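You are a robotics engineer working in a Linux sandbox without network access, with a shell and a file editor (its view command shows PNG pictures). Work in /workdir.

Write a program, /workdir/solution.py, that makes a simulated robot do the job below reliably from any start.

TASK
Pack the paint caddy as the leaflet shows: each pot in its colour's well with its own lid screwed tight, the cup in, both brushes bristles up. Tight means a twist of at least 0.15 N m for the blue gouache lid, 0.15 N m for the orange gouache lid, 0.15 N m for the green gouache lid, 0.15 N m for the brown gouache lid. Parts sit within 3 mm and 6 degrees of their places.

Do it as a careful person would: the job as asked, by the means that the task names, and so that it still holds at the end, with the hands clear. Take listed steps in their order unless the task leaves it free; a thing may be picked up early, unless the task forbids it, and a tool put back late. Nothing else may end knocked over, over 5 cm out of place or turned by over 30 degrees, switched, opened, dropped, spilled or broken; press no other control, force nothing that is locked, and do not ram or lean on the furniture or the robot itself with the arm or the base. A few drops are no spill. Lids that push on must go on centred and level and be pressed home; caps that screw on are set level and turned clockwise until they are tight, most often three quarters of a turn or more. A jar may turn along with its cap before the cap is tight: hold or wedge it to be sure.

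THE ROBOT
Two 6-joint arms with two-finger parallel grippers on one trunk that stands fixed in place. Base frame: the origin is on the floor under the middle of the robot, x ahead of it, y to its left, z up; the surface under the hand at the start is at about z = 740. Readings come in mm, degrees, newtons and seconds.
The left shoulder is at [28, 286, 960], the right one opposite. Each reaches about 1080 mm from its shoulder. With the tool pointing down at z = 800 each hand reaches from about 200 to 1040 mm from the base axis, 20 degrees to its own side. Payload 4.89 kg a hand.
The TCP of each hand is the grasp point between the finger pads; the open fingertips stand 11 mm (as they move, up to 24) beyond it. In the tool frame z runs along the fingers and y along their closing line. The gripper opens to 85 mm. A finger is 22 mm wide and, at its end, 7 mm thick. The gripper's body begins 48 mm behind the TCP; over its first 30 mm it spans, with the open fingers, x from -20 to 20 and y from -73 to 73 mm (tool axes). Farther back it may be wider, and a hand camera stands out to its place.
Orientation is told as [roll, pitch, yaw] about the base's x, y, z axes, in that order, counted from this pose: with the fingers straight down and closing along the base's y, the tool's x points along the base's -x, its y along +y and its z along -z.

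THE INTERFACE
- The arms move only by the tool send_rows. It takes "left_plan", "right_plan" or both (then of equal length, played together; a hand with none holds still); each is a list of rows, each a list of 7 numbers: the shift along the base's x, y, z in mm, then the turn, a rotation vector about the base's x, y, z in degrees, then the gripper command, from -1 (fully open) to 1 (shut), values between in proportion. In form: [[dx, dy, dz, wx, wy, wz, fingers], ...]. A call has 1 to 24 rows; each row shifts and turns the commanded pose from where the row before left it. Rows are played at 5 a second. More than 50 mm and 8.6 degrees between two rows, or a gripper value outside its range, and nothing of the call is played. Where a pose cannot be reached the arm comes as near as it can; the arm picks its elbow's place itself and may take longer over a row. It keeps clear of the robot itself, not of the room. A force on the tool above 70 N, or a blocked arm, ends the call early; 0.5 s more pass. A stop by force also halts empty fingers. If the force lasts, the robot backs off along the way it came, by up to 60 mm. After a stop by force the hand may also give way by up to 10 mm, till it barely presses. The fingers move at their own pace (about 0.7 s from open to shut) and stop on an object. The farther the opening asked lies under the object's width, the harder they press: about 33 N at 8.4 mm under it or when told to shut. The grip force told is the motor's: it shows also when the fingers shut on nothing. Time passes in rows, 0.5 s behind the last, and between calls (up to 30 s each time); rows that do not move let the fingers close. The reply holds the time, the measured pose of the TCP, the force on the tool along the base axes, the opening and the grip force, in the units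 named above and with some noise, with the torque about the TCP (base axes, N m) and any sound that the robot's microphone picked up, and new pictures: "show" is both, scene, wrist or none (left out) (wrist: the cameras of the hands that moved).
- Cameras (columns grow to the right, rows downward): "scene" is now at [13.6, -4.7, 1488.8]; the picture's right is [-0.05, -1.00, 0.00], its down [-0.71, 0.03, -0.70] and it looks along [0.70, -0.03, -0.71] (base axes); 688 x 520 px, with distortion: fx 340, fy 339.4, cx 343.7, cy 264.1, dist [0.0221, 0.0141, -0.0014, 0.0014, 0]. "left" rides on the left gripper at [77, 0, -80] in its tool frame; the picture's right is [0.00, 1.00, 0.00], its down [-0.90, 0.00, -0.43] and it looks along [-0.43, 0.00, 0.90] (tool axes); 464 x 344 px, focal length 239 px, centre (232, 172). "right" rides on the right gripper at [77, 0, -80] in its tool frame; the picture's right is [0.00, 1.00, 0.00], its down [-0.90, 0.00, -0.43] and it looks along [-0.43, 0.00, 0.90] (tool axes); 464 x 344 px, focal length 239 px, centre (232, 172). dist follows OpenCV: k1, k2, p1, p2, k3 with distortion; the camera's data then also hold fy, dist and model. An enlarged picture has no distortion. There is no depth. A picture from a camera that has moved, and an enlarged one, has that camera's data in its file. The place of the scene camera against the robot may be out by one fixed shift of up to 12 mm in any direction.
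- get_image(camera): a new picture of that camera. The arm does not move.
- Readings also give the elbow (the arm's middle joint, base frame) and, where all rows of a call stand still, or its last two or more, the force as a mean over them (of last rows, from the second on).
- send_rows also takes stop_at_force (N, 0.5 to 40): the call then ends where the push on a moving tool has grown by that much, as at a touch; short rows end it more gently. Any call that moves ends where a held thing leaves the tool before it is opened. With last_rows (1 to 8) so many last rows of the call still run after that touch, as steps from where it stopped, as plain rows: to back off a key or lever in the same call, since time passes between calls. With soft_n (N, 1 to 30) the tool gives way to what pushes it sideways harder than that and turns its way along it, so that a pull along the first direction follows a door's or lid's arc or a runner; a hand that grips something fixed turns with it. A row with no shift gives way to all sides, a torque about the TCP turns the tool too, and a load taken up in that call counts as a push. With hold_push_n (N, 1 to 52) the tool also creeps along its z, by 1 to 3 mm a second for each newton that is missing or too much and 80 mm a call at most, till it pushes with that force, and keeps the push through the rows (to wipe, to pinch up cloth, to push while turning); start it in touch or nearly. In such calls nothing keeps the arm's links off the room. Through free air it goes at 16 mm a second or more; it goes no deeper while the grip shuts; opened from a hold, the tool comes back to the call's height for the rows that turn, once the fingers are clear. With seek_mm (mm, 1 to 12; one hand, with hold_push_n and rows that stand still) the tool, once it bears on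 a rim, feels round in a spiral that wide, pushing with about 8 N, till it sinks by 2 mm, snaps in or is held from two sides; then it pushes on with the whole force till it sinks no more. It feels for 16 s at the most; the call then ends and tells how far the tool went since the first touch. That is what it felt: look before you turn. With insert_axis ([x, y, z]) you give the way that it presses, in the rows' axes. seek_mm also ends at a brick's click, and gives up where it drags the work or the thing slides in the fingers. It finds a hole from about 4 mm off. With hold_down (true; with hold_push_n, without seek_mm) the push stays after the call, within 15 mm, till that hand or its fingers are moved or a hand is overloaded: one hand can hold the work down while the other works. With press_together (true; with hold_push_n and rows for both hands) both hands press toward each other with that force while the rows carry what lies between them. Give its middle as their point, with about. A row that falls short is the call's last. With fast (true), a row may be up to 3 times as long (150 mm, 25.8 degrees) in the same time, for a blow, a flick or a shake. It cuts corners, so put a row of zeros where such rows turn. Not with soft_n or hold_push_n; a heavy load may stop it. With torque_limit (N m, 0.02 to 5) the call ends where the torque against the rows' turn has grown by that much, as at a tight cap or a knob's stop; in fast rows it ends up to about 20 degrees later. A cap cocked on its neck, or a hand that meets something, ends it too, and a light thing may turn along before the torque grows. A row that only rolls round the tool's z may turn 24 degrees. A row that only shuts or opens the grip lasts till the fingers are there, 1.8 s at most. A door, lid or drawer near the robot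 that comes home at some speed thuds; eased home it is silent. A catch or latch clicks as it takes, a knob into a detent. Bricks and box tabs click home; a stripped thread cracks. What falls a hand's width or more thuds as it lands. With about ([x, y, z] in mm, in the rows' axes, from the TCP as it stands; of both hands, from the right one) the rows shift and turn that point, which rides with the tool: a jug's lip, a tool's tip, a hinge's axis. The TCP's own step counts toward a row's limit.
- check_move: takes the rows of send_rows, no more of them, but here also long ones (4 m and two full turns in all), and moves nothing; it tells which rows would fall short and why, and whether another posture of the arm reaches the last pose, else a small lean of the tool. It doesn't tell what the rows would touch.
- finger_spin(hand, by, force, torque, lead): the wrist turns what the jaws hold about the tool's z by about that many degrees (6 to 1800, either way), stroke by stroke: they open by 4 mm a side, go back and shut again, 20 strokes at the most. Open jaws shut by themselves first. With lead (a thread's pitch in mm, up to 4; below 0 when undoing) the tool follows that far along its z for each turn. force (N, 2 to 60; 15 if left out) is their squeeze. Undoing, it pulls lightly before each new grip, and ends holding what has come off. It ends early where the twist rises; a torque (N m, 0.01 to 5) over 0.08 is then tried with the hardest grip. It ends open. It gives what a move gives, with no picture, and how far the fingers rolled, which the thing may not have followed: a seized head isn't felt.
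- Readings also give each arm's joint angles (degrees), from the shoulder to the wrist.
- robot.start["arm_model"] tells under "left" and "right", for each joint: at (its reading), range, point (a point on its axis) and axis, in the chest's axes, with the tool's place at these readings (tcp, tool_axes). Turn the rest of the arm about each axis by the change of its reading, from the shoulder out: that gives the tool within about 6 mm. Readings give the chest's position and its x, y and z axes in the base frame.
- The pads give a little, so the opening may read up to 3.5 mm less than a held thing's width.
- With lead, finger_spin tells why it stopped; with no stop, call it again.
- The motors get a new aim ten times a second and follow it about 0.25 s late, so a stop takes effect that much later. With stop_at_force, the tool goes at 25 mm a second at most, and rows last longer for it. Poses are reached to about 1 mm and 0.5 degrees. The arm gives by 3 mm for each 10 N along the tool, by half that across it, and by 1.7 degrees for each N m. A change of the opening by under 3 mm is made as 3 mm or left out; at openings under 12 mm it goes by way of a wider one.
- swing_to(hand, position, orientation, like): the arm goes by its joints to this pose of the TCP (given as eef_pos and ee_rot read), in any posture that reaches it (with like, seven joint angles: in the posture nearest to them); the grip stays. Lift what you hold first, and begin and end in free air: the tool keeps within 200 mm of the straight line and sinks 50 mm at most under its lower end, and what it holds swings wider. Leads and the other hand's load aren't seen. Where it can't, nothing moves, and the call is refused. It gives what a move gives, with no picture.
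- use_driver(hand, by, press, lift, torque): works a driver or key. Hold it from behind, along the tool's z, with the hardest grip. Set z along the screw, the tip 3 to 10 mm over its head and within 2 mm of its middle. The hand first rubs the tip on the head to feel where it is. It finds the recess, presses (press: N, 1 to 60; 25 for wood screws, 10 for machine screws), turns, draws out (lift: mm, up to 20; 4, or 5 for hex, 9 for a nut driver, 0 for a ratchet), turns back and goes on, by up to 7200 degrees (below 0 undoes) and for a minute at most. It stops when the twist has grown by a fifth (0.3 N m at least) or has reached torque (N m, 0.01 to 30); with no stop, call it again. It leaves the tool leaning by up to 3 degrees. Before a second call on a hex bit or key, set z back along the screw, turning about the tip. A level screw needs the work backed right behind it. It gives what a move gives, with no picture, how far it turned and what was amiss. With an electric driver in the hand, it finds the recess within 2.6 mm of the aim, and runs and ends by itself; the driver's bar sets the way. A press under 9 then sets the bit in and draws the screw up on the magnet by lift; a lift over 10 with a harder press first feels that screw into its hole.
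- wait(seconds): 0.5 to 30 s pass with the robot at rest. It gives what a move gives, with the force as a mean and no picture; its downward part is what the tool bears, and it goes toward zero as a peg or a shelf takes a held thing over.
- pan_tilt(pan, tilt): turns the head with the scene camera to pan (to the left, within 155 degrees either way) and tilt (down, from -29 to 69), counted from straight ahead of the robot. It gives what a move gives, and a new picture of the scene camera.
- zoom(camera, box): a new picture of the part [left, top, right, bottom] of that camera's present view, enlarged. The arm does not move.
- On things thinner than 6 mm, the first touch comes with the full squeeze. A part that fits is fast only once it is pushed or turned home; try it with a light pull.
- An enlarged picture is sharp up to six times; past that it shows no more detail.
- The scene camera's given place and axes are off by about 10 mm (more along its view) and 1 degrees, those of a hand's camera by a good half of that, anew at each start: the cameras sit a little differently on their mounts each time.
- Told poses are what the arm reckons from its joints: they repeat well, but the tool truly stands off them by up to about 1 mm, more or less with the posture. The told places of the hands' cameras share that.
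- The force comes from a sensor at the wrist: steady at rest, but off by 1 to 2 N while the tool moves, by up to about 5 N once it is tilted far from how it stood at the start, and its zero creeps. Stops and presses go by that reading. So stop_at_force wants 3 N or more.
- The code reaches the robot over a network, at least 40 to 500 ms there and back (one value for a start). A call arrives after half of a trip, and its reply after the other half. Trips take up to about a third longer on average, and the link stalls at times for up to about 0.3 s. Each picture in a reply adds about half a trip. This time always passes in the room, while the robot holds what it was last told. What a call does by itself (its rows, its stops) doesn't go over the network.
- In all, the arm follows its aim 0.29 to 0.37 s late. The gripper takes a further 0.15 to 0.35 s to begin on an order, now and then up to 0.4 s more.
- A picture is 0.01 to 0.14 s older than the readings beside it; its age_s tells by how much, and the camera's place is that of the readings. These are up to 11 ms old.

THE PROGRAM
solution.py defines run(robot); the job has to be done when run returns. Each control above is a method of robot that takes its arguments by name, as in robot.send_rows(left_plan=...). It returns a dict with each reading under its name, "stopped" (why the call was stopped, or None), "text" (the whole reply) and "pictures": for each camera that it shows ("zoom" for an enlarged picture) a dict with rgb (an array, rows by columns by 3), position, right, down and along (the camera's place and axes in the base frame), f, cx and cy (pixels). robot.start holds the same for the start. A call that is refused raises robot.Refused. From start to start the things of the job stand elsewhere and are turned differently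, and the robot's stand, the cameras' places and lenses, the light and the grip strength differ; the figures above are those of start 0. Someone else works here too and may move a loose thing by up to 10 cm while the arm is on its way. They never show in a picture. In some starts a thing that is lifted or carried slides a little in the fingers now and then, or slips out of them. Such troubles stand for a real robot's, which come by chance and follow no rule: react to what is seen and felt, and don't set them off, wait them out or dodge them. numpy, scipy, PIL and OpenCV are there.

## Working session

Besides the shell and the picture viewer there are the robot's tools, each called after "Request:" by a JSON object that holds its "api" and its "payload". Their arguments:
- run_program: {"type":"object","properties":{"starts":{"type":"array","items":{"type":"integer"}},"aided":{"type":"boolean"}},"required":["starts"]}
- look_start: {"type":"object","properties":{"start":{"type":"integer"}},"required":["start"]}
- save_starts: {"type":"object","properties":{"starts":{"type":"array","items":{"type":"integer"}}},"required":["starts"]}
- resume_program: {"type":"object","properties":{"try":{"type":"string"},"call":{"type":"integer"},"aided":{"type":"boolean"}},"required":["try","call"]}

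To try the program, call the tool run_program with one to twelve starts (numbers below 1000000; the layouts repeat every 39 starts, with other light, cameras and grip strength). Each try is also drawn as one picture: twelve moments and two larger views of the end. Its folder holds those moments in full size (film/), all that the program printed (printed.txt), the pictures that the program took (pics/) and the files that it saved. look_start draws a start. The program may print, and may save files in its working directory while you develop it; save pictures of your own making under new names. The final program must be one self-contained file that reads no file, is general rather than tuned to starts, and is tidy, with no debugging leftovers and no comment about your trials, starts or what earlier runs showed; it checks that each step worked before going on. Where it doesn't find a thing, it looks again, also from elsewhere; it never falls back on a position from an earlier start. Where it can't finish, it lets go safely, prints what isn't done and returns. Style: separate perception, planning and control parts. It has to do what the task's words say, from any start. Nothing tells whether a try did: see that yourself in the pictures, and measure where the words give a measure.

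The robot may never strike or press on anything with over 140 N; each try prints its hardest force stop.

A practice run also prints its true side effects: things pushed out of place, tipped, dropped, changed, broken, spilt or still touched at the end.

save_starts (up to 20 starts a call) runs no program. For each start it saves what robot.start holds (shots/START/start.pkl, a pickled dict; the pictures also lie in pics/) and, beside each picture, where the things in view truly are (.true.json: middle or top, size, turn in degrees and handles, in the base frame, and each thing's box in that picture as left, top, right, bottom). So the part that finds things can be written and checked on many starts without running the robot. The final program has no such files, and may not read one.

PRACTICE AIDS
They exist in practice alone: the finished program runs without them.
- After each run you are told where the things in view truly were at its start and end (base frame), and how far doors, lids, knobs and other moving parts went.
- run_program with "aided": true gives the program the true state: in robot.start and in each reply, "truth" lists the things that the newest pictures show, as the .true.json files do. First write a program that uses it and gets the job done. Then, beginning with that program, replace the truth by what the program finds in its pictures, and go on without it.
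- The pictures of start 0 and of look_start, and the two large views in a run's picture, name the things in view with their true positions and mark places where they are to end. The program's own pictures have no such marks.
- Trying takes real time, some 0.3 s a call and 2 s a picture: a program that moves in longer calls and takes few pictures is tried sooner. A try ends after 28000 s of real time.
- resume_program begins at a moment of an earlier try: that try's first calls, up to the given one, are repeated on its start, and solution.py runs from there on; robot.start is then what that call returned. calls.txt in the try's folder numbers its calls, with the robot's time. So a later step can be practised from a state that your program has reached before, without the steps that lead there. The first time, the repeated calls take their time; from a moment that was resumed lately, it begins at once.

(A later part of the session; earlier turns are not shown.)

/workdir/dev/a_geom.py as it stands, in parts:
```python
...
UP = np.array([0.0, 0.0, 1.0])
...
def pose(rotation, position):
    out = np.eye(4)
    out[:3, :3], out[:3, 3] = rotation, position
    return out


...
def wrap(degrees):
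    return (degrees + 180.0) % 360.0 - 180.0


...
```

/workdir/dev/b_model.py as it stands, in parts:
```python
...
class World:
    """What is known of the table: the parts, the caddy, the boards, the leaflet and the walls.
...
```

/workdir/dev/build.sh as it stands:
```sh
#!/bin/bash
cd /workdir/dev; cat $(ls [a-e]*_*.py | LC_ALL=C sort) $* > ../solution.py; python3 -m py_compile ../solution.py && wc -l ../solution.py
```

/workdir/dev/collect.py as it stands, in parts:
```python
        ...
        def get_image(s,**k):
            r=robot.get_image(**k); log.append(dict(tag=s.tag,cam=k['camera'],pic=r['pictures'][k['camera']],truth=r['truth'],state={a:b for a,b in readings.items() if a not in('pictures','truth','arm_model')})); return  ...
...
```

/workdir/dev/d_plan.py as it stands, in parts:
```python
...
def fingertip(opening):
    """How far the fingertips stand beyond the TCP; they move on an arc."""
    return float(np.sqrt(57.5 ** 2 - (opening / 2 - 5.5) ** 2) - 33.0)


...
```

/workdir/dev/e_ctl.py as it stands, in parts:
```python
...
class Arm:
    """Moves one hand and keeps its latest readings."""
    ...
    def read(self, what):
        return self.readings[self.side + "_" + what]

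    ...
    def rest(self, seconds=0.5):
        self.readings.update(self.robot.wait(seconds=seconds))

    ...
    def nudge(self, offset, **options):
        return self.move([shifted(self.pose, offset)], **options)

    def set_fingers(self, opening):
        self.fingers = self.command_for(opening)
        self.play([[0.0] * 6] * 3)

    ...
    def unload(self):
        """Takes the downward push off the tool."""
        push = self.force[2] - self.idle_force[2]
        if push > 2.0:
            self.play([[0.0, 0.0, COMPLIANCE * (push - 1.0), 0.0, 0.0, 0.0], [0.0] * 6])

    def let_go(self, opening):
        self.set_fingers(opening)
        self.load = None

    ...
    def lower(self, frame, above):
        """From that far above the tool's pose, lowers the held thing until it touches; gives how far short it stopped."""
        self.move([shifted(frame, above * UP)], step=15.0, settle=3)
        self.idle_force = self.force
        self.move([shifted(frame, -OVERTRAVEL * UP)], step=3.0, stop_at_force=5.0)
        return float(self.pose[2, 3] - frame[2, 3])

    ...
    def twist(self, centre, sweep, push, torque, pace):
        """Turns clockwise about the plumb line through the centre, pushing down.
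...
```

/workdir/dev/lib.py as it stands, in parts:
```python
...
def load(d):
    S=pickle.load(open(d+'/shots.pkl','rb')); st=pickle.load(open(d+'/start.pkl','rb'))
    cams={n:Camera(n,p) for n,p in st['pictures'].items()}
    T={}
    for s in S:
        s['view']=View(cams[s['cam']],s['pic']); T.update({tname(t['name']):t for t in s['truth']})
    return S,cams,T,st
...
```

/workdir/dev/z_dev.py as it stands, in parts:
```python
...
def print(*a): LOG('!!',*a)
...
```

Request:
{"api": "run_program", "payload": {"starts": [5,81,107,114,87,92], "aided": true}}

```text
start 5: the program ran to its end; ended at 961 s after 447 calls; force stops 0; side effects: none; picture: runs/017_start5/film.png
truly, at the start (base frame, mm): wooden paint caddy middle [789.0, -77.0, 758.0], turned -96.0 degrees; blue gouache pot middle [767.0, 304.0, 777.0], turned 143.0 degrees; orange gouache pot middle [588.0, 69.0, 761.0], turned 91.0 degrees; green gouache pot middle [791.0, 132.0, 777.0], turned -85.0 degrees; brown gouache pot middle [618.0, 207.0, 765.0], turned -39.0 degrees; white brush cup middle [863.0, 178.0, 775.0], turned 75.0 degrees; thick stencil brush middle [863.0, -265.0, 770.0], turned -90.0 degrees; thin stencil brush middle [863.0, -325.0, 768.0], turned -90.0 degrees; blue gouache lid middle [863.0, -424.0, 758.0], turned 94.0 degrees; orange gouache lid middle [815.0, -506.0, 755.0], turned -147.0 degrees; green gouache lid middle [521.0, -317.0, 746.0], turned -76.0 degrees; brown gouache lid middle [738.0, -460.0, 758.0], turned 120.0 degrees; lid ware board middle [825.0, -360.0, 753.0], turned -90.0 degrees; paint pot ware board middle [807.0, 205.0, 746.0], turned -90.0 degrees
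truly, at the end (base frame, mm): wooden paint caddy middle [790.0, -76.0, 758.0], turned -97.0 degrees; blue gouache pot middle [761.0, 5.0, 771.0], turned 88.0 degrees; orange gouache pot middle [750.0, -72.0, 771.0], turned -70.0 degrees; green gouache pot middle [743.0, -149.0, 771.0], turned 107.0 degrees; brown gouache pot middle [837.0, -2.0, 771.0], turned -179.0 degrees; white brush cup middle [828.0, -80.0, 769.0], turned 29.0 degrees; thick stencil brush middle [821.0, -141.0, 804.0], turned -104.0 degrees; thin stencil brush middle [816.0, -180.0, 804.0], turned -74.0 degrees; blue gouache lid middle [761.0, 5.0, 793.0], turned -92.0 degrees; orange gouache lid middle [750.0, -72.0, 793.0], turned 22.0 degrees; green gouache lid middle [743.0, -149.0, 793.0], turned -19.0 degrees; brown gouache lid middle [837.0, -2.0, 793.0], turned -47.0 degrees
3 troubles;  447  959 !! The caddy is packed. clock 959 calls 447

start 81: the program ran to its end; ended at 912 s after 419 calls; force stops 0; side effects: none; picture: runs/017_start81/film.png
truly, at the start (base frame, mm): wooden paint caddy middle [793.0, -85.0, 758.0], turned -91.0 degrees; blue gouache pot middle [612.0, 48.0, 765.0], turned -81.0 degrees; orange gouache pot middle [861.0, 239.0, 777.0], turned -92.0 degrees; green gouache pot middle [896.0, 33.0, 761.0], turned 179.0 degrees; brown gouache pot middle [674.0, 302.0, 777.0], turned 38.0 degrees; white brush cup middle [942.0, -109.0, 763.0], turned 52.0 degrees; thick stencil brush middle [863.0, -265.0, 770.0], turned -90.0 degrees; thin stencil brush middle [863.0, -325.0, 768.0], turned -90.0 degrees; blue gouache lid middle [608.0, -112.0, 746.0], turned 70.0 degrees; orange gouache lid middle [874.0, -375.0, 758.0], turned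 2.0 degrees; green gouache lid middle [884.0, -458.0, 758.0], turned 16.0 degrees; brown gouache lid middle [936.0, -187.0, 746.0], turned -41.0 degrees; lid ware board middle [825.0, -360.0, 753.0], turned -90.0 degrees; paint pot ware board middle [819.0, 223.0, 746.0], turned -89.0 degrees
truly, at the end (base frame, mm): wooden paint caddy middle [795.0, -85.0, 758.0], turned -91.0 degrees; blue gouache pot middle [758.0, -7.0, 771.0], turned 158.0 degrees; orange gouache pot middle [757.0, -84.0, 771.0], turned -81.0 degrees; green gouache pot middle [756.0, -162.0, 771.0], turned 162.0 degrees; brown gouache pot middle [836.0, -6.0, 771.0], turned -59.0 degrees; white brush cup middle [834.0, -86.0, 769.0], turned 83.0 degrees; thick stencil brush middle [832.0, -146.0, 804.0], turned -89.0 degrees; thin stencil brush middle [831.0, -186.0, 804.0], turned -60.0 degrees; blue gouache lid middle [758.0, -7.0, 793.0], turned 151.0 degrees; orange gouache lid middle [757.0, -84.0, 793.0], turned -15.0 degrees; green gouache lid middle [756.0, -162.0, 793.0], turned 149.0 degrees; brown gouache lid middle [836.0, -6.0, 793.0], turned -1.0 degrees
2 troubles;  419  909 !! The caddy is packed. clock 909 calls 419

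start 107: the program ran to its end; ended at 1024 s after 447 calls; force stops 0; side effects: none; picture: runs/017_start107/film.png
truly, at the start (base frame, mm): wooden paint caddy middle [831.0, -16.0, 758.0], turned -88.0 degrees; blue gouache pot middle [1000.0, 76.0, 761.0], turned 0.0 degrees; orange gouache pot middle [750.0, 326.0, 777.0], turned -98.0 degrees; green gouache pot middle [685.0, 106.0, 765.0], turned 104.0 degrees; brown gouache pot middle [667.0, -6.0, 765.0], turned 111.0 degrees; white brush cup middle [827.0, 258.0, 775.0], turned -126.0 degrees; thick stencil brush middle [913.0, -215.0, 770.0], turned -90.0 degrees; thin stencil brush middle [913.0, -275.0, 768.0], turned -90.0 degrees; blue gouache lid middle [711.0, -274.0, 757.0], turned -14.0 degrees; orange gouache lid middle [654.0, -390.0, 746.0], turned -117.0 degrees; green gouache lid middle [668.0, -133.0, 746.0], turned -36.0 degrees; brown gouache lid middle [882.0, -454.0, 755.0], turned 59.0 degrees; paint pot ware board middle [875.0, 260.0, 746.0], turned -90.0 degrees; lid ware board middle [875.0, -310.0, 753.0], turned -90.0 degrees
truly, at the end (base frame, mm): wooden paint caddy middle [833.0, -16.0, 758.0], turned -88.0 degrees; blue gouache pot middle [792.0, 61.0, 771.0], turned -124.0 degrees; orange gouache pot middle [795.0, -17.0, 771.0], turned -5.0 degrees; green gouache pot middle [798.0, -94.0, 771.0], turned -33.0 degrees; brown gouache pot middle [869.0, 65.0, 771.0], turned -102.0 degrees; white brush cup middle [872.0, -15.0, 769.0], turned -171.0 degrees; thick stencil brush middle [874.0, -75.0, 804.0], turned -71.0 degrees; thin stencil brush middle [874.0, -114.0, 804.0], turned -61.0 degrees; blue gouache lid middle [792.0, 61.0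, 793.0], turned 26.0 degrees; orange gouache lid middle [795.0, -17.0, 793.0], turned -139.0 degrees; green gouache lid middle [798.0, -94.0, 793.0], turned -9.0 degrees; brown gouache lid middle [869.0, 65.0, 793.0], turned 87.0 degrees
2 troubles;  447 1022 !! The caddy is packed. clock 1022 calls 447

start 114: the program ran to its end; ended at 853 s after 390 calls; force stops 0; side effects: none; picture: runs/017_start114/film.png
truly, at the start (base frame, mm): wooden paint caddy middle [840.0, -32.0, 758.0], turned -88.0 degrees; blue gouache pot middle [718.0, 321.0, 777.0], turned -70.0 degrees; orange gouache pot middle [848.0, 161.0, 777.0], turned -177.0 degrees; green gouache pot middle [687.0, 112.0, 765.0], turned 148.0 degrees; brown gouache pot middle [910.0, 302.0, 777.0], turned -103.0 degrees; white brush cup middle [690.0, 251.0, 769.0], turned -4.0 degrees; thick stencil brush middle [913.0, -215.0, 770.0], turned -90.0 degrees; thin stencil brush middle [913.0, -275.0, 768.0], turned -90.0 degrees; blue gouache lid middle [795.0, -508.0, 746.0], turned -122.0 degrees; orange gouache lid middle [709.0, -356.0, 756.0], turned 121.0 degrees; green gouache lid middle [796.0, -282.0, 758.0], turned -135.0 degrees; brown gouache lid middle [926.0, -338.0, 758.0], turned -95.0 degrees; lid ware board middle [875.0, -310.0, 753.0], turned -90.0 degrees; paint pot ware board middle [869.0, 264.0, 746.0], turned -88.0 degrees
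truly, at the end (base frame, mm): wooden paint caddy middle [840.0, -31.0, 758.0], turned -89.0 degrees; blue gouache pot middle [800.0, 47.0, 771.0], turned -135.0 degrees; orange gouache pot middle [800.0, -32.0, 771.0], turned 146.0 degrees; green gouache pot middle [802.0, -109.0, 771.0], turned 81.0 degrees; brown gouache pot middle [877.0, 48.0, 771.0], turned 159.0 degrees; white brush cup middle [880.0, -30.0, 769.0], turned -55.0 degrees; thick stencil brush middle [880.0, -90.0, 804.0], turned -74.0 degrees; thin stencil brush middle [881.0, -130.0, 804.0], turned -64.0 degrees; blue gouache lid middle [800.0, 47.0, 793.0], turned 100.0 degrees; orange gouache lid middle [800.0, -32.0, 793.0], turned -14.0 degrees; green gouache lid middle [802.0, -109.0, 793.0], turned -18.0 degrees; brown gouache lid middle [877.0, 48.0, 793.0], turned 8.0 degrees
2 troubles;  390  850 !! The caddy is packed. clock 850 calls 390

start 87: the program ran to its end; ended at 1074 s after 416 calls; force stops 0; side effects: none; picture: runs/017_start87/film.png
truly, at the start (base frame, mm): wooden paint caddy middle [875.0, -75.0, 758.0], turned -90.0 degrees; blue gouache pot middle [861.0, 207.0, 777.0], turned -26.0 degrees; orange gouache pot middle [920.0, 273.0, 777.0], turned -74.0 degrees; green gouache pot middle [718.0, 141.0, 765.0], turned 107.0 degrees; brown gouache pot middle [1001.0, -31.0, 765.0], turned -151.0 degrees; white brush cup middle [1037.0, 212.0, 775.0], turned -88.0 degrees; thick stencil brush middle [963.0, -265.0, 770.0], turned -90.0 degrees; thin stencil brush middle [963.0, -325.0, 768.0], turned -90.0 degrees; blue gouache lid middle [716.0, -39.0, 746.0], turned -9.0 degrees; orange gouache lid middle [784.0, -327.0, 758.0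], turned -94.0 degrees; green gouache lid middle [915.0, -500.0, 757.0], turned 169.0 degrees; brown gouache lid middle [670.0, -375.0, 746.0], turned 5.0 degrees; lid ware board middle [925.0, -360.0, 753.0], turned -90.0 degrees; paint pot ware board middle [921.0, 207.0, 746.0], turned -91.0 degrees
truly, at the end (base frame, mm): wooden paint caddy middle [876.0, -75.0, 758.0], turned -90.0 degrees; blue gouache pot middle [839.0, 2.0, 771.0], turned -60.0 degrees; orange gouache pot middle [839.0, -76.0, 771.0], turned 168.0 degrees; green gouache pot middle [836.0, -152.0, 771.0], turned 29.0 degrees; brown gouache pot middle [915.0, 4.0, 771.0], turned 146.0 degrees; white brush cup middle [915.0, -76.0, 769.0], turned -119.0 degrees; thick stencil brush middle [915.0, -136.0, 804.0], turned -78.0 degrees; thin stencil brush middle [915.0, -176.0, 804.0], turned -75.0 degrees; blue gouache lid middle [839.0, 2.0, 793.0], turned 158.0 degrees; orange gouache lid middle [839.0, -76.0, 793.0], turned 37.0 degrees; green gouache lid middle [836.0, -152.0, 793.0], turned -8.0 degrees; brown gouache lid middle [915.0, 4.0, 793.0], turned 159.0 degrees
2 troubles;  416 1067 !! The caddy is packed. clock 1067 calls 416

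start 92: the program ran to its end; ended at 903 s after 401 calls; force stops 0; side effects: none; picture: runs/017_start92/film.png
truly, at the start (base frame, mm): wooden paint caddy middle [773.0, -130.0, 758.0], turned -85.0 degrees; blue gouache pot middle [692.0, 236.0, 777.0], turned -175.0 degrees; orange gouache pot middle [833.0, 250.0, 777.0], turned -13.0 degrees; green gouache pot middle [626.0, 10.0, 765.0], turned 85.0 degrees; brown gouache pot middle [616.0, 199.0, 761.0], turned -91.0 degrees; white brush cup middle [888.0, 153.0, 775.0], turned 15.0 degrees; thick stencil brush middle [863.0, -315.0, 770.0], turned -90.0 degrees; thin stencil brush middle [863.0, -375.0, 768.0], turned -90.0 degrees; blue gouache lid middle [851.0, -498.0, 758.0], turned -65.0 degrees; orange gouache lid middle [553.0, -503.0, 746.0], turned 129.0 degrees; green gouache lid middle [571.0, -167.0, 746.0], turned -135.0 degrees; brown gouache lid middle [710.0, -625.0, 746.0], turned 1.0 degrees; paint pot ware board middle [825.0, 160.0, 746.0], turned -90.0 degrees; lid ware board middle [825.0, -410.0, 753.0], turned -90.0 degrees
truly, at the end (base frame, mm): wooden paint caddy middle [773.0, -130.0, 758.0], turned -85.0 degrees; blue gouache pot middle [730.0, -55.0, 771.0], turned 128.0 degrees; orange gouache pot middle [734.0, -132.0, 771.0], turned -82.0 degrees; green gouache pot middle [742.0, -211.0, 771.0], turned 3.0 degrees; brown gouache pot middle [806.0, -48.0, 771.0], turned 46.0 degrees; white brush cup middle [812.0, -126.0, 769.0], turned -15.0 degrees; thick stencil brush middle [818.0, -186.0, 804.0], turned -110.0 degrees; thin stencil brush middle [820.0, -226.0, 804.0], turned -166.0 degrees; blue gouache lid middle [730.0, -55.0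, 793.0], turned 121.0 degrees; orange gouache lid middle [734.0, -132.0, 793.0], turned -45.0 degrees; green gouache lid middle [742.0, -211.0, 793.0], turned 12.0 degrees; brown gouache lid middle [806.0, -48.0, 793.0], turned -104.0 degrees
2 troubles;  401  900 !! The caddy is packed. clock 900 calls 401
```

```bash
cd /workdir/dev; python3 lg.py 017 | cut -c1-150
```

```text
== 017_start107  447 1022 !! The caddy is packed. | grip 23 turns 564+69+70+70 556+70+70+16 544+70+70+70+39 553+70+70+11
 41 43 survey all missing [] ('orange lid', [4.0, 0.0, 0.0, 0.0, 0.0])
 64 106 examine blue pot [ 1.2 1.5 0. 90. 90. ]
 73 142 held [ 0.6 -0.3 -0.5 90.8 90. ] slip [-0.2 0.2 -2.7 1.3]
 88 180 held [ 2.1 0.5 -0. 0.4 0. ] slip [0.3 0.4 0.9 0.1]
 149 299 examine brown lid [ 0.7 0.1 0.2 23.6 24. ]
 205 452 examine blue lid [ 1.5 0.6 0.4 30.9 30. ]
 257 592 STOP stopped in row 11 (right hand): the held thing left the tool; the commanded pose is now the measured one
 257 592 SOUND heard: thud
 257 592 !! Trouble: the right hand did not arrive: stopped in row 11 (right hand): the held thing left the tool; the commanded pose is now the measur
 264 599 survey ['orange lid'] missing []
 270 615 examine orange lid [1.7 0.3 0.5 0. 0. ]
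 395 923 look thick brush r [ 5.1 0.7 0. 90. 90. ]
 402 940 held [ 1.5 -0.3 0.4 0.2 0. ] slip [ 0.2 -0.4 3.2 0.3]
 407 951 is_at thick brush r [ 2.8 0.8 -2.9 2.5 0. ] score 0.85
 420 977 held [ 2.4 0.9 0.4 91.1 90. ] slip [1.2 0.8 0.2 1.3]
 426 991 look thin brush r [ 2.5 0.4 0.1 90. 90. ]
 438 1017 is_at thin brush r [ 3.6 1. -3. 1.2 0. ] score 0.75
 447 1022 is_at thin brush s [2.6 0.1 1.1 1.1 0. ] score 0.50
== 017_start114  390  850 !! The caddy is packed. | grip 33 turns 537+70+12 553+36 525+32 540+70+6
 98 169 held [-0.1 2.2 -1.2 1.6 0. ] slip [ 0.2 1. -1.3 1.6]
 109 188 look brown lid r None
 109 188 !! Trouble: the brown lid is not where it was
 115 192 survey ['brown lid'] missing []
 121 206 examine brown lid [0.5 1.9 0.5 0. 0. ]
 123 220 look brown lid r None
 180 357 is_at blue lid r [0.2 1.1 0.2 6.9 0. ] score 0.61
 212 442 examine orange lid [-0. 0.8 -0. 26.2 27. ]
 302 664 examine cup [-0.9 0.4 0.8 23. 23. ]
 338 754 look thick brush l [ 3.3 0.3 -0.1 90. 90. ]
 345 770 held [ 0.1 0.7 -0. 0.1 0. ] slip [0. 0.6 2.9 0.1]
 350 781 is_at thick brush l [ 3.3 0.6 -3.7 1.4 0. ] score 0.81
 381 847 is_at thin brush r [ 1.7 2.2 -3.2 0.6 0. ] score 0.75
== 017_start5  447  959 !! The caddy is packed. | grip 36 turns 542+15 567+9 557+51 542+70+69+1
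 40 58 look brown pot l None
 40 58 !! Trouble: the brown pot is not where it was
 47 61 survey ['brown pot'] missing []
 53 80 examine brown pot [-0.7 -0.2 0. 0. 0. ]
 60 107 STOP stopped in row 5 (left hand): the held thing left the tool; the commanded pose is now the measured one
 60 107 !! Trouble: the left hand did not arrive: stopped in row 5 (left hand): the held thing left the tool; the commanded pose is now the measured o
 68 113 survey ['brown pot'] missing []
 91 159 examine orange pot [-0.4 0.3 0. 90. 90. ]
 147 281 examine brown pot [-1. -0.6 0. 90. 90. ]
 269 573 examine orange lid [ 0.4 0.4 -1.7 18.1 22. ]
 277 593 held [ 1.3 0. -1.1 4.7 5. ] slip [ 1.6 0.6 -0.3 4.6]
 391 860 look thick brush l [ 2.2 0.6 0. 90. 90. ]
 403 886 is_at thick brush l [ 1.7 0.6 -2.9 2.4 0. ] score 0.80
 416 911 held [ 2.5 0.1 -1.4 101.1 90. ] slip [ 2.5 0.2 -1.9 11.3]
 418 914 held [ 2.1 0.1 2.8 84.5 79. ] slip [-0.2 -0.1 4.5 5.6]
 420 917 held [ 2.6 0.4 3.4 90.1 84. ] slip [ 0.5 -0. 0.6 0.5]
 422 922 lower short 2.5 F [ 0.9 -0.6 0.5]
 438 955 is_at thin brush r [ 1.6 0.7 -3.4 0.7 0. ] score 0.69
== 017_start81  419  909 !! The caddy is packed. | grip 29 turns 540+69+12 559+70+15 568+69+70+70+70+15 542+70+7
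 95 161 examine green pot [-0.5 0.3 0. 90. 90. ]
 270 602 !! Trouble: the orange lid does not get tight
 367 814 look thick brush l [ 3.2 0.7 -0.2 90. 90. ]
 374 830 held [0.4 0.5 0. 0.5 0. ] slip [0.2 0.8 3.1 0.7]
 379 841 is_at thick brush l [ 3. 0.7 -4.1 1. 0. ] score 0.76
== 017_start87  416 1067 !! The caddy is packed. | grip 31 turns 525+70+5 533+36 534+69+3 541+70+5
 46 91 held [ 2.3 -0.8 -0. 0.9 1. ] slip [ 0.9 -0.4 0.1 0.7]
 57 117 look blue pot l None
 57 117 !! Trouble: the blue pot is not where it was
 63 123 survey ['blue pot'] missing []
 69 144 examine blue pot [ 0.5 -0.6 0. 0. 0. ]
 283 721 examine green lid [ 0.3 -1. -0.1 29.1 29. ]
 298 762 is_at green lid r [ 1.2 -2.3 2.5 2.8 0. ] score 0.41
 363 944 look thick brush l [ 5.7 -0.2 -0. 90. 90. ]
 370 962 held [ 0.8 -1.1 0.5 0.9 0. ] slip [ 0.1 -0.7 4.5 0.7]
 375 975 is_at thick brush l [ 3.1 -1.3 -3.5 2.2 0. ] score 0.76
== 017_start92  401  900 !! The caddy is packed. | grip 40 turns 545+14 542+24 578+4 543+15
 48 73 examine brown pot [ 1.3 0. 2.1 85. 90. ]
 335 755 look thick brush l [ 4.2 0.7 -0.1 90. 90. ]
 342 772 held [0.4 0.1 0.2 0.7 0. ] slip [0.3 0.2 5. 0.9]
 347 783 is_at thick brush l [ 2.4 0. -3.8 3.1 0. ] score 0.79
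 354 799 look thin brush r [-3.8 -0.9 0. 90. 90. ]
 361 815 held [ 3. 0.6 4.5 83.7 90. ] slip [-0.6 0.7 3.8 6.2]
 361 815 !! Trouble: the thin brush can't be set down as it is held
 370 830 survey ['thin brush'] missing []
 376 846 examine thin brush [ 1. 0.2 0. 90. 90. ]
 392 894 is_at thin brush l [ 2.7 0. -3.5 1.1 0. ] score 0.74
```

```bash
cd /workdir/runs; grep twist 017_start107/log.txt | cut -c1-120; echo; grep -E "twist|tight" 017_start81/log.txt | cut -c1-120; cat 017_start107/printed.txt | head -20; ls 017_start107
```

```text
 171  357 twist 280/280 push 10 False z 804.9 [-2.2 -3.2  9.7] T 0.04
 179  386 twist 280/280 push 10 False z 801.1 [ 2.9 -1.   9.3] T 0.08
 186  404 twist 4/280 push 10 True z 804.4 [-0.1  1.2  2.3] T -0.03
 188  411 twist 69/70 push 12 False z 803.8 [-1.4 -0.9 10.7] T 0.15
 190  418 twist 70/70 push 14 False z 800.2 [-0.4 -0.7 14.3] T 0.20
 192  427 twist 70/70 push 15 True z 797.9 [0.2 0.3 2.5] T 0.02
 226  508 twist 280/280 push 10 False z 803.9 [ 0.2  3.9 10.3] T 0.03
 234  535 twist 276/280 push 10 True z 801.5 [ 0.2 -0.3  1.9] T -0.01
 240  555 twist 70/70 push 12 False z 806.7 [-2.  -3.4 12.6] T 0.10
 242  563 twist 70/70 push 13 False z 806.3 [ 0.8  1.5 14.7] T 0.10
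 244  567 twist 16/70 push 15 True z 806.5 [0.  0.6 0.5] T -0.02
 291  668 twist 280/280 push 10 False z 804.8 [ 4.6 -0.6  9. ] T 0.04
 299  695 twist 264/280 push 10 True z 800.7 [ 0.9 -2.   0.2] T 0.02
 305  713 twist 70/70 push 11 False z 801.3 [-4.  -0.9 10.8] T 0.04
 307  718 twist 70/70 push 13 False z 795.6 [-0.3 -1.  11.1] T 0.15
 309  725 twist 70/70 push 14 False z 789.6 [ 0.   1.  11.4] T 0.10
 311  731 twist 39/70 push 14 True z 787.5 [-0.1  0.6  1.3] T 0.00
 338  788 twist 280/280 push 10 False z 804.3 [2.9 2.3 9.7] T -0.02
 346  816 twist 273/280 push 10 True z 799.8 [ 1.1 -0.6  2.1] T -0.02
 353  838 twist 70/70 push 12 False z 805.8 [-5.7 -1.2 11.8] T 0.18
 355  844 twist 70/70 push 13 False z 803.3 [-1.2  3.2 10.9] T 0.21
 357  848 twist 11/70 push 14 True z 803.2 [-0.6 -0.2  1. ] T 0.00

 161  321 twist 280/280 push 10 False z 804.0 [-0.7  4.6  9.9] T 0.03
 169  346 twist 260/280 push 10 True z 801.9 [0.3 1.1 0.9] T 0.00
 175  366 twist 69/70 push 15 False z 805.6 [-4.1 -1.5 14.1] T 0.27
 177  369 twist 12/70 push 18 True z 805.1 [0.7 0.2 0.5] T 0.02
 204  424 twist 280/280 push 10 False z 804.1 [1.9 1.3 8.7] T 0.04
 212  450 twist 279/280 push 10 True z 801.8 [ 0.2 -0.2  1.5] T 0.03
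 218  471 twist 70/70 push 15 False z 805.7 [-1.1 -1.5 15. ] T 0.13
 220  474 twist 15/70 push 18 True z 803.7 [-0.7 -1.   1.8] T 0.00
 247  532 twist 280/280 push 10 False z 804.0 [-2.6  5.8  8.8] T 0.05
 255  556 twist 265/280 push 10 True z 801.5 [1.4 0.8 0.5] T 0.02
 261  576 twist 69/70 push 15 False z 803.8 [-0.9  0.9 14.2] T 0.14
 263  582 twist 70/70 push 17 False z 798.5 [-0.7  0.2 15.4] T 0.17
 265  590 twist 70/70 push 18 False z 792.6 [-0.1 -2.1 18.7] T 0.23
 267  597 twist 70/70 push 18 False z 788.2 [ 1.2 -0.4 15.3] T 0.17
 270  602 !! Trouble: the orange lid does not get tight
 281  623 twist 23/280 push 10 True z 805.5 [-0.4  0.1  1.8] T -0.02
 283  626 twist 15/70 push 14 True z 805.2 [-0.2 -0.2  0.5] T -0.02
 310  684 twist 280/280 push 10 False z 804.5 [ 2.4 -0.5  9.2] T 0.05
 318  710 twist 262/280 push 10 True z 802.1 [ 0.3 -0.9  1.3] T 0.02
 324  730 twist 70/70 push 15 False z 806.4 [-3.7  0.6 14.3] T 0.10
 326  733 twist 7/70 push 18 True z 805.7 [-0.4 -1.7  1.5] T 0.01
2 troubles;  447 1022 !! The caddy is packed. clock 1022 calls 447
calls.txt
film
film.png
log.txt
pics
printed.txt
solution.py
views.pkl
```

```bash
cd /workdir/dev; sed -n 180,196p ../runs/017_start107/calls.txt | cut -c1-140; python3 - <<'E'
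import json,glob
f=sorted(glob.glob('/workdir/shots/0/pics/*scene.true.json'))[0]
d=json.load(open(f)); print(type(d)); t=d if isinstance(d,list) else d.get('things',d); print([x for x in t if 'lid' in x['name']][0])
E
cat > x1.py <<'E'

def run(robot):
    readings=dict(robot.start); W=World(); arm=Arm(robot,readings,'right',W); arm.fingers=1.0; arm.idle_force=np.zeros(3)
    def truth():
        T={}
        for cam in ('right',):
            for t in robot.get_image(camera=cam).get('truth') or []: T[t['name']]=t
        return T
    tcp=arm.pose[:3,3]
    T=truth(); lid=min([t for n,t in T.items() if n.endswith('lid')],key=lambda t:np.linalg.norm(np.array(t['centre'])-tcp)); ln=lid['name']; pn=ln[:-3]+'pot'
    def show(tag):
        T=truth(); l,p=T.get(ln),T.get(pn); c=T.get('wooden paint caddy')
        print(tag,'lid',l and (l['centre'],l['turn']),'pot',p and p['turn'],'rel %.1f'%wrap(l['turn']-p['turn']) if l and p else '','caddy',c and (c['centre'][:2],c['turn']),'z %.1f w %.1f'%(arm.pose[2,3],arm.opening),'F',np.round(arm.force,1),'T',arm.read('wrist_torque'))
    c=np.array(lid['centre']); show('start'); arm.let_go(58); arm.nudge(35*UP,step=15); arm.set_fingers(30.0); arm.rest(); arm.idle_force=arm.force; show('up')
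    f=pose(arm.pose[:3,:3],c+(6.5+fingertip(30.0))*UP)
    print('short',arm.lower(f,8.0))
    for push,sw,tq in ((25,30,0.15),(25,30,0.2),(35,30,0.25),(35,30,0.3),(45,30,0.4),(45,-20,0.15),(45,-20,0.25),(45,-20,0.35),(45,-20,0.5)):
        r=arm.twist(c,sw,float(push),tq,3.0); show('push %d lim %.2f turned %.1f %s'%(push,tq,*r)); arm.unload()
    arm.nudge(30*UP,step=10); show('end')
E
./build.sh x1.py
```

```text
180 386.9 s send_rows
181 389.2 s send_rows
182 394.9 s send_rows
183 398.3 s send_rows
184 400.9 s send_rows
185 402.7 s send_rows
186 403.8 s send_rows
187 405.7 s send_rows
188 411.0 s send_rows
189 412.8 s send_rows
190 418.5 s send_rows
191 420.4 s send_rows
192 426.8 s send_rows
193 428.1 s send_rows
194 429.9 s send_rows
195 431.8 s send_rows
196 436.3 s send_rows
<class 'dict'>
{'name': 'blue gouache lid', 'centre': [732.0, -306.0, 758.0], 'size': [46.0, 46.0, 13.0], 'yaw': 126.0, 'tilt': 0, 'foot_top_z': [752.0, 765.0], 'box': [420, 258, 436, 271]}
2200 ../solution.py
```

```bash
cd /workdir/dev; sed -i "s/\['turn'\]/['yaw']/g" x1.py; ./build.sh x1.py; sed -n 160,172p ../runs/017_start107/log.txt | head -0; grep -E "^ *1[5-9][0-9] " ../runs/017_start107/log.txt | cut -c1-110 | head -12
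```

```text
2200 ../solution.py
 151  307 look brown lid r [ 0.8  0.7  0.3 23.7 24. ]
 155  316 picked brown lid w 45.6 f 22 lean 32
 157  321 held [ 0.3  0.2 -0.   1.3  1. ] slip [ 0.8  0.5 -0.   1.2]
 157  321 socket [ 0.8 -0.8  0. ]
 159  327 lower short 0.5 F [ 0.2 -0.7  1. ]
 159  327 insert True [-0.  -0.3  0.5]
 162  331 is_at brown lid r [ 0.9 -0.6  0.2  2.8  0. ] score 0.61
 165  340 is_at brown lid l [0.2 0.2 0.5 0.6 0. ] score 0.66
 171  357 twist 280/280 push 10 False z 804.9 [-2.2 -3.2  9.7] T 0.04
 179  386 twist 280/280 push 10 False z 801.1 [ 2.9 -1.   9.3] T 0.08
 186  404 twist 4/280 push 10 True z 804.4 [-0.1  1.2  2.3] T -0.03
 188  411 twist 69/70 push 12 False z 803.8 [-1.4 -0.9 10.7] T 0.15
```

Request:
{"api": "resume_program", "payload": {"try": "017_start107", "call": 186, "aided": true}}

```text
start 107: the program ran to its end; ended at 483 s after 47 calls; force stops 0; side effects: pc lid orange is still touched; pc lid brown is still touched; picture: runs/018_start107/film.png
truly, at the start (base frame, mm): wooden paint caddy middle [831.0, -16.0, 758.0], turned -88.0 degrees; blue gouache pot middle [1000.0, 76.0, 761.0], turned 0.0 degrees; orange gouache pot middle [750.0, 326.0, 777.0], turned -98.0 degrees; green gouache pot middle [685.0, 106.0, 765.0], turned 104.0 degrees; brown gouache pot middle [667.0, -6.0, 765.0], turned 111.0 degrees; white brush cup middle [827.0, 258.0, 775.0], turned -126.0 degrees; thick stencil brush middle [913.0, -215.0, 770.0], turned -90.0 degrees; thin stencil brush middle [913.0, -275.0, 768.0], turned -90.0 degrees; blue gouache lid middle [711.0, -274.0, 757.0], turned -14.0 degrees; orange gouache lid middle [654.0, -390.0, 746.0], turned -117.0 degrees; green gouache lid middle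 [668.0, -133.0, 746.0], turned -36.0 degrees; brown gouache lid middle [882.0, -454.0, 755.0], turned 59.0 degrees; paint pot ware board middle [875.0, 260.0, 746.0], turned -90.0 degrees; lid ware board middle [875.0, -310.0, 753.0], turned -90.0 degrees
truly, at the end (base frame, mm): wooden paint caddy middle [831.0, -16.0, 758.0], turned -88.0 degrees; blue gouache pot middle [789.0, 60.0, 771.0], turned 59.0 degrees; orange gouache pot middle [792.0, -17.0, 771.0], turned -128.0 degrees; green gouache pot middle [795.0, -96.0, 771.0], turned 120.0 degrees; brown gouache pot middle [867.0, 62.0, 771.0], turned 92.0 degrees; white brush cup middle [827.0, 258.0, 775.0], turned -126.0 degrees; thick stencil brush middle [913.0, -215.0, 770.0], turned -90.0 degrees; thin stencil brush middle [913.0, -275.0, 768.0], turned -90.0 degrees; blue gouache lid middle [711.0, -274.0, 757.0], turned -14.0 degrees; orange gouache lid middle [664.0, -397.0, 746.0], turned -133.0 degrees; green gouache lid middle [668.0, -133.0, 746.0], turned -36.0 degrees; brown gouache lid middle [867.0, 62.0, 793.0], turned -71.0 degrees; paint pot ware board middle [875.0, 260.0, 746.0], turned -90.0 degrees; lid ware board middle [875.0, -310.0, 753.0], turned -90.0 degrees; paint caddy leaflet middle [1141.0, -10.0, 873.0], turned -90.0 degrees
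start lid ([654.0, -390.0, 746.0], -117.0) pot -128.0 rel 11.0 caddy ([831.0, -16.0], -88.0) z 1149.8 w 56.4 F [0.6 0.4 0.8] T [-0.04, 0.1, 0.01]
up lid ([654.0, -390.0, 746.0], -117.0) pot -128.0 rel 11.0 caddy ([831.0, -16.0], -88.0) z 1185.2 w 30.4 F [ 0.9 -0.4 -0.1] T [0.08, 0.16, 0.0]
short 0.9902124849687652
push 25 lim 0.15 turned 1.6 True lid ([656.0, -390.0, 746.0], -119.0) pot -128.0 rel 9.0 caddy ([831.0, -16.0], -88.0) z 777.5 w 26.8 F [0.5 0.3 1.8] T [0.0, 0.09, -0.01]
push 25 lim 0.20 turned 4.4 True lid ([657.0, -390.0, 746.0], -123.0) pot -128.0 rel 5.0 caddy ([831.0, -16.0], -88.0) z 777.4 w 26.4 F [-0.3  0.5  5.4] T [-0.04, 0.15, -0.04]
push 35 lim 0.25 turned 10.4 True lid ([660.0, -391.0, 746.0], -132.0) pot -128.0 rel -4.0 caddy ([831.0, -16.0], -88.0) z 775.0 w 37.2 F [-2.4  0.9 12.1] T [-0.06, 0.26, -0.08]
push 35 lim 0.30 turned 28.9 True lid ([662.0, -394.0, 746.0], -157.0) pot -128.0 rel -29.0 caddy ([831.0, -16.0], -88.0) z 777.1 w 24.4 F [-1.7  1.7  8.9] T [0.02, 0.27, -0.02]
push 45 lim 0.40 turned 29.4 False lid ([660.0, -398.0, 746.0], 180.0) pot -128.0 rel -52.0 caddy ([831.0, -16.0], -88.0) z 772.7 w 42.0 F [-1.6  2.4 43.2] T [0.19, 0.26, 0.29]
push 45 lim 0.15 turned -8.6 True lid ([659.0, -397.0, 746.0], -172.0) pot -128.0 rel -44.0 caddy ([831.0, -16.0], -88.0) z 744.5 w 88.0 F [ 0.9 -0.1  6.1] T [-0.02, 0.17, 0.04]
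push 45 lim 0.25 turned -6.9 True lid ([663.0, -397.0, 746.0], -165.0) pot -128.0 rel -37.0 caddy ([831.0, -16.0], -88.0) z 744.4 w 88.0 F [-0.6 -0.4  6.7] T [0.01, 0.15, 0.02]
push 45 lim 0.35 turned -19.3 False lid ([668.0, -395.0, 746.0], -147.0) pot -128.0 rel -19.0 caddy ([831.0, -16.0], -88.0) z 744.2 w 88.0 F [-2.9 -0.8 44.4] T [-0.23, 0.16, -0.37]
push 45 lim 0.50 turned -19.8 False lid ([669.0, -392.0, 746.0], -130.0) pot -128.0 rel -2.0 caddy ([831.0, -16.0], -88.0) z 738.3 w 88.0 F [ 7.5  3.4 34.4] T [-0.23, 0.31, -0.14]
end lid ([664.0, -397.0, 746.0], -133.0) pot -128.0 rel -5.0 caddy ([831.0, -16.0], -88.0) z 764.6 w 36.0 F [ 0.7 -0.9  5.6] T [-0.03, 0.13, 0.0]
```

```bash
cd /workdir/dev; sed -i "s/'right'/'left'/g; s/for push,sw,tq in .*/for push,sw,tq in ((20,30,0.15),(20,30,0.2),(25,30,0.25),(25,30,0.3),(28,30,0.4),(28,-20,0.1),(28,-20,0.15),(28,-20,0.2),(28,-20,0.25),(28,-20,0.35)):/" x1.py; sed -i "s/'lid',l and (l\['centre'\],l\['yaw'\])/'lid',l and (l['centre'][2],l['yaw'])/" x1.py; ./build.sh x1.py
```

```text
2200 ../solution.py
```

Request:
{"api": "resume_program", "payload": {"try": "017_start107", "call": 186, "aided": true}}

```text
start 107: the program ran to its end; ended at 479 s after 50 calls; force stops 0; side effects: none; picture: runs/019_start107/film.png
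truly, at the start (base frame, mm): wooden paint caddy middle [831.0, -16.0, 758.0], turned -88.0 degrees; blue gouache pot middle [1000.0, 76.0, 761.0], turned 0.0 degrees; orange gouache pot middle [750.0, 326.0, 777.0], turned -98.0 degrees; green gouache pot middle [685.0, 106.0, 765.0], turned 104.0 degrees; brown gouache pot middle [667.0, -6.0, 765.0], turned 111.0 degrees; white brush cup middle [827.0, 258.0, 775.0], turned -126.0 degrees; thick stencil brush middle [913.0, -215.0, 770.0], turned -90.0 degrees; thin stencil brush middle [913.0, -275.0, 768.0], turned -90.0 degrees; blue gouache lid middle [711.0, -274.0, 757.0], turned -14.0 degrees; orange gouache lid middle [654.0, -390.0, 746.0], turned -117.0 degrees; green gouache lid middle [668.0, -133.0, 746.0], turned -36.0 degrees; brown gouache lid middle [882.0, -454.0, 755.0], turned 59.0 degrees; paint pot ware board middle [875.0, 260.0, 746.0], turned -90.0 degrees; lid ware board middle [875.0, -310.0, 753.0], turned -90.0 degrees
truly, at the end (base frame, mm): wooden paint caddy middle [833.0, -17.0, 758.0], turned -88.0 degrees; blue gouache pot middle [791.0, 60.0, 771.0], turned 58.0 degrees; orange gouache pot middle [794.0, -17.0, 771.0], turned -128.0 degrees; green gouache pot middle [796.0, -96.0, 771.0], turned 119.0 degrees; brown gouache pot middle [870.0, 62.0, 771.0], turned 98.0 degrees; white brush cup middle [827.0, 258.0, 775.0], turned -126.0 degrees; thick stencil brush middle [913.0, -215.0, 770.0], turned -90.0 degrees; thin stencil brush middle [913.0, -275.0, 768.0], turned -90.0 degrees; blue gouache lid middle [711.0, -274.0, 757.0], turned -14.0 degrees; orange gouache lid middle [654.0, -390.0, 746.0], turned -117.0 degrees; green gouache lid middle [668.0, -133.0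, 746.0], turned -36.0 degrees; brown gouache lid middle [870.0, 62.0, 793.0], turned -73.0 degrees; paint pot ware board middle [875.0, 260.0, 746.0], turned -90.0 degrees; paint caddy leaflet middle [1141.0, -10.0, 873.0], turned -90.0 degrees; lid ware board middle [875.0, -310.0, 753.0], turned -90.0 degrees
start lid (793.0, -71.0) pot 92.0 rel -163.0 caddy ([831.0, -16.0], -88.0) z 804.4 w 45.6 F [-1.2  1.9  1.9] T [0.02, -0.09, -0.03]
up lid (793.0, -71.0) pot 92.0 rel -163.0 caddy ([831.0, -16.0], -88.0) z 839.8 w 30.0 F [-1.4  0.2 -0.4] T [-0.04, -0.2, -0.05]
short -0.809787515031303
push 20 lim 0.15 turned 2.1 True lid (793.0, -71.0) pot 92.0 rel -163.0 caddy ([831.0, -16.0], -88.0) z 822.1 w 30.8 F [-1.1  0.7  2. ] T [-0.12, -0.22, -0.02]
push 20 lim 0.20 turned 1.9 True lid (793.0, -73.0) pot 93.0 rel -166.0 caddy ([831.0, -16.0], -88.0) z 822.5 w 26.0 F [-1.1  0.2  3.6] T [0.06, -0.1, -0.04]
push 25 lim 0.25 turned 2.8 True lid (793.0, -75.0) pot 93.0 rel -168.0 caddy ([832.0, -16.0], -88.0) z 822.5 w 26.4 F [-3.8  1.2  4.4] T [-0.05, -0.11, -0.02]
push 25 lim 0.30 turned 15.2 True lid (793.0, -78.0) pot 92.0 rel -170.0 caddy ([832.0, -16.0], -88.0) z 822.5 w 26.0 F [-2.3  0.5  3. ] T [-0.04, -0.09, 0.0]
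push 28 lim 0.40 turned 29.4 False lid (793.0, -86.0) pot 89.0 rel -175.0 caddy ([832.0, -16.0], -88.0) z 821.4 w 28.8 F [-5.1  0.1 26.8] T [0.0, -0.12, 0.22]
push 28 lim 0.10 turned -0.4 True lid (793.0, -86.0) pot 89.0 rel -175.0 caddy ([832.0, -16.0], -88.0) z 822.0 w 26.0 F [-2.7  0.8  6.9] T [-0.08, -0.16, 0.06]
push 28 lim 0.15 turned -0.8 True lid (793.0, -85.0) pot 89.0 rel -174.0 caddy ([832.0, -16.0], -88.0) z 822.3 w 26.4 F [-3.2  0.5  5.2] T [0.01, -0.09, 0.02]
push 28 lim 0.20 turned -4.6 True lid (793.0, -84.0) pot 90.0 rel -174.0 caddy ([832.0, -17.0], -88.0) z 822.0 w 30.4 F [-1.5 -0.3  3.4] T [-0.05, -0.22, 0.01]
push 28 lim 0.25 turned -3.9 True lid (793.0, -83.0) pot 91.0 rel -174.0 caddy ([832.0, -17.0], -88.0) z 822.0 w 29.6 F [-0.9  1.   4.5] T [-0.21, -0.06, 0.02]
push 28 lim 0.35 turned -19.5 False lid (792.0, -73.0) pot 98.0 rel -171.0 caddy ([833.0, -17.0], -88.0) z 821.3 w 29.6 F [-6.5  1.9 28.4] T [0.08, 0.14, -0.1]
end lid (793.0, -73.0) pot 98.0 rel -171.0 caddy ([833.0, -17.0], -88.0) z 841.2 w 30.0 F [-1.   0.2  0.1] T [-0.02, -0.14, -0.03]
```

```bash
cd /workdir/dev; cat > t30.py <<'E'
import pickle,sys,glob,re,numpy as np
for r in sys.argv[1:]:
  for d in sorted(glob.glob('/workdir/runs/%s*'%r)):
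    S=[pickle.loads(s) for s in pickle.load(open(d+'/views.pkl','rb'))]
    L=open(d+'/log.txt').read(); f=re.search(r'picked \w+ pot w \S+ f (\d+)',L)
    out=[]
    for c in('brown','blue','orange','green'):
        rel=[(s['T'][c+' lid']['yaw']-s['T'][c+' pot']['yaw'],s['T'][c+' pot']['yaw']) for s in S if s['tag']=='is_at' and s['thing']['name']==c+' lid']
        if rel: out.append('%s %.0f (pot %.0f)'%(c[:2],360+(rel[0][0]-rel[-1][0])%360,(rel[0][1]-rel[-1][1]+20)%360-20))
    print(d.split('/')[-1],'grip',f and f[1],*out)
E
python3 t30.py 015 017
```

```text
015_start11 grip 40 br 535 (pot 18) bl 538 (pot 8) or 534 (pot 18) gr 534 (pot 33)
015_start2 grip 40 br 532 (pot 15) bl 534 (pot 9) or 537 (pot 114) gr 534 (pot 20)
015_start4 grip 42 br 534 (pot 38) bl 538 (pot 17) or 535 (pot 46) gr 535 (pot 10)
015_start5 grip 36 br 534 (pot 36) bl 532 (pot 15) or 533 (pot 50) gr 533 (pot 87)
017_start107 grip 23 br 537 (pot 228) bl 528 (pot 183) or 540 (pot 237) gr 539 (pot 153)
017_start114 grip 33 br 534 (pot 84) bl 538 (pot 50) or 536 (pot 22) gr 535 (pot 83)
017_start5 grip 36 br 533 (pot 24) bl 535 (pot 41) or 534 (pot 74) gr 540 (pot 138)
017_start81 grip 29 br 540 (pot 81) bl 532 (pot 107) or 540 (pot 303) gr 534 (pot 84)
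017_start87 grip 31 br 534 (pot 62) bl 533 (pot 35) or 532 (pot 72) gr 533 (pot 79)
017_start92 grip 40 br 531 (pot 24) bl 537 (pot 27) or 539 (pot 40) gr 536 (pot 22)
```

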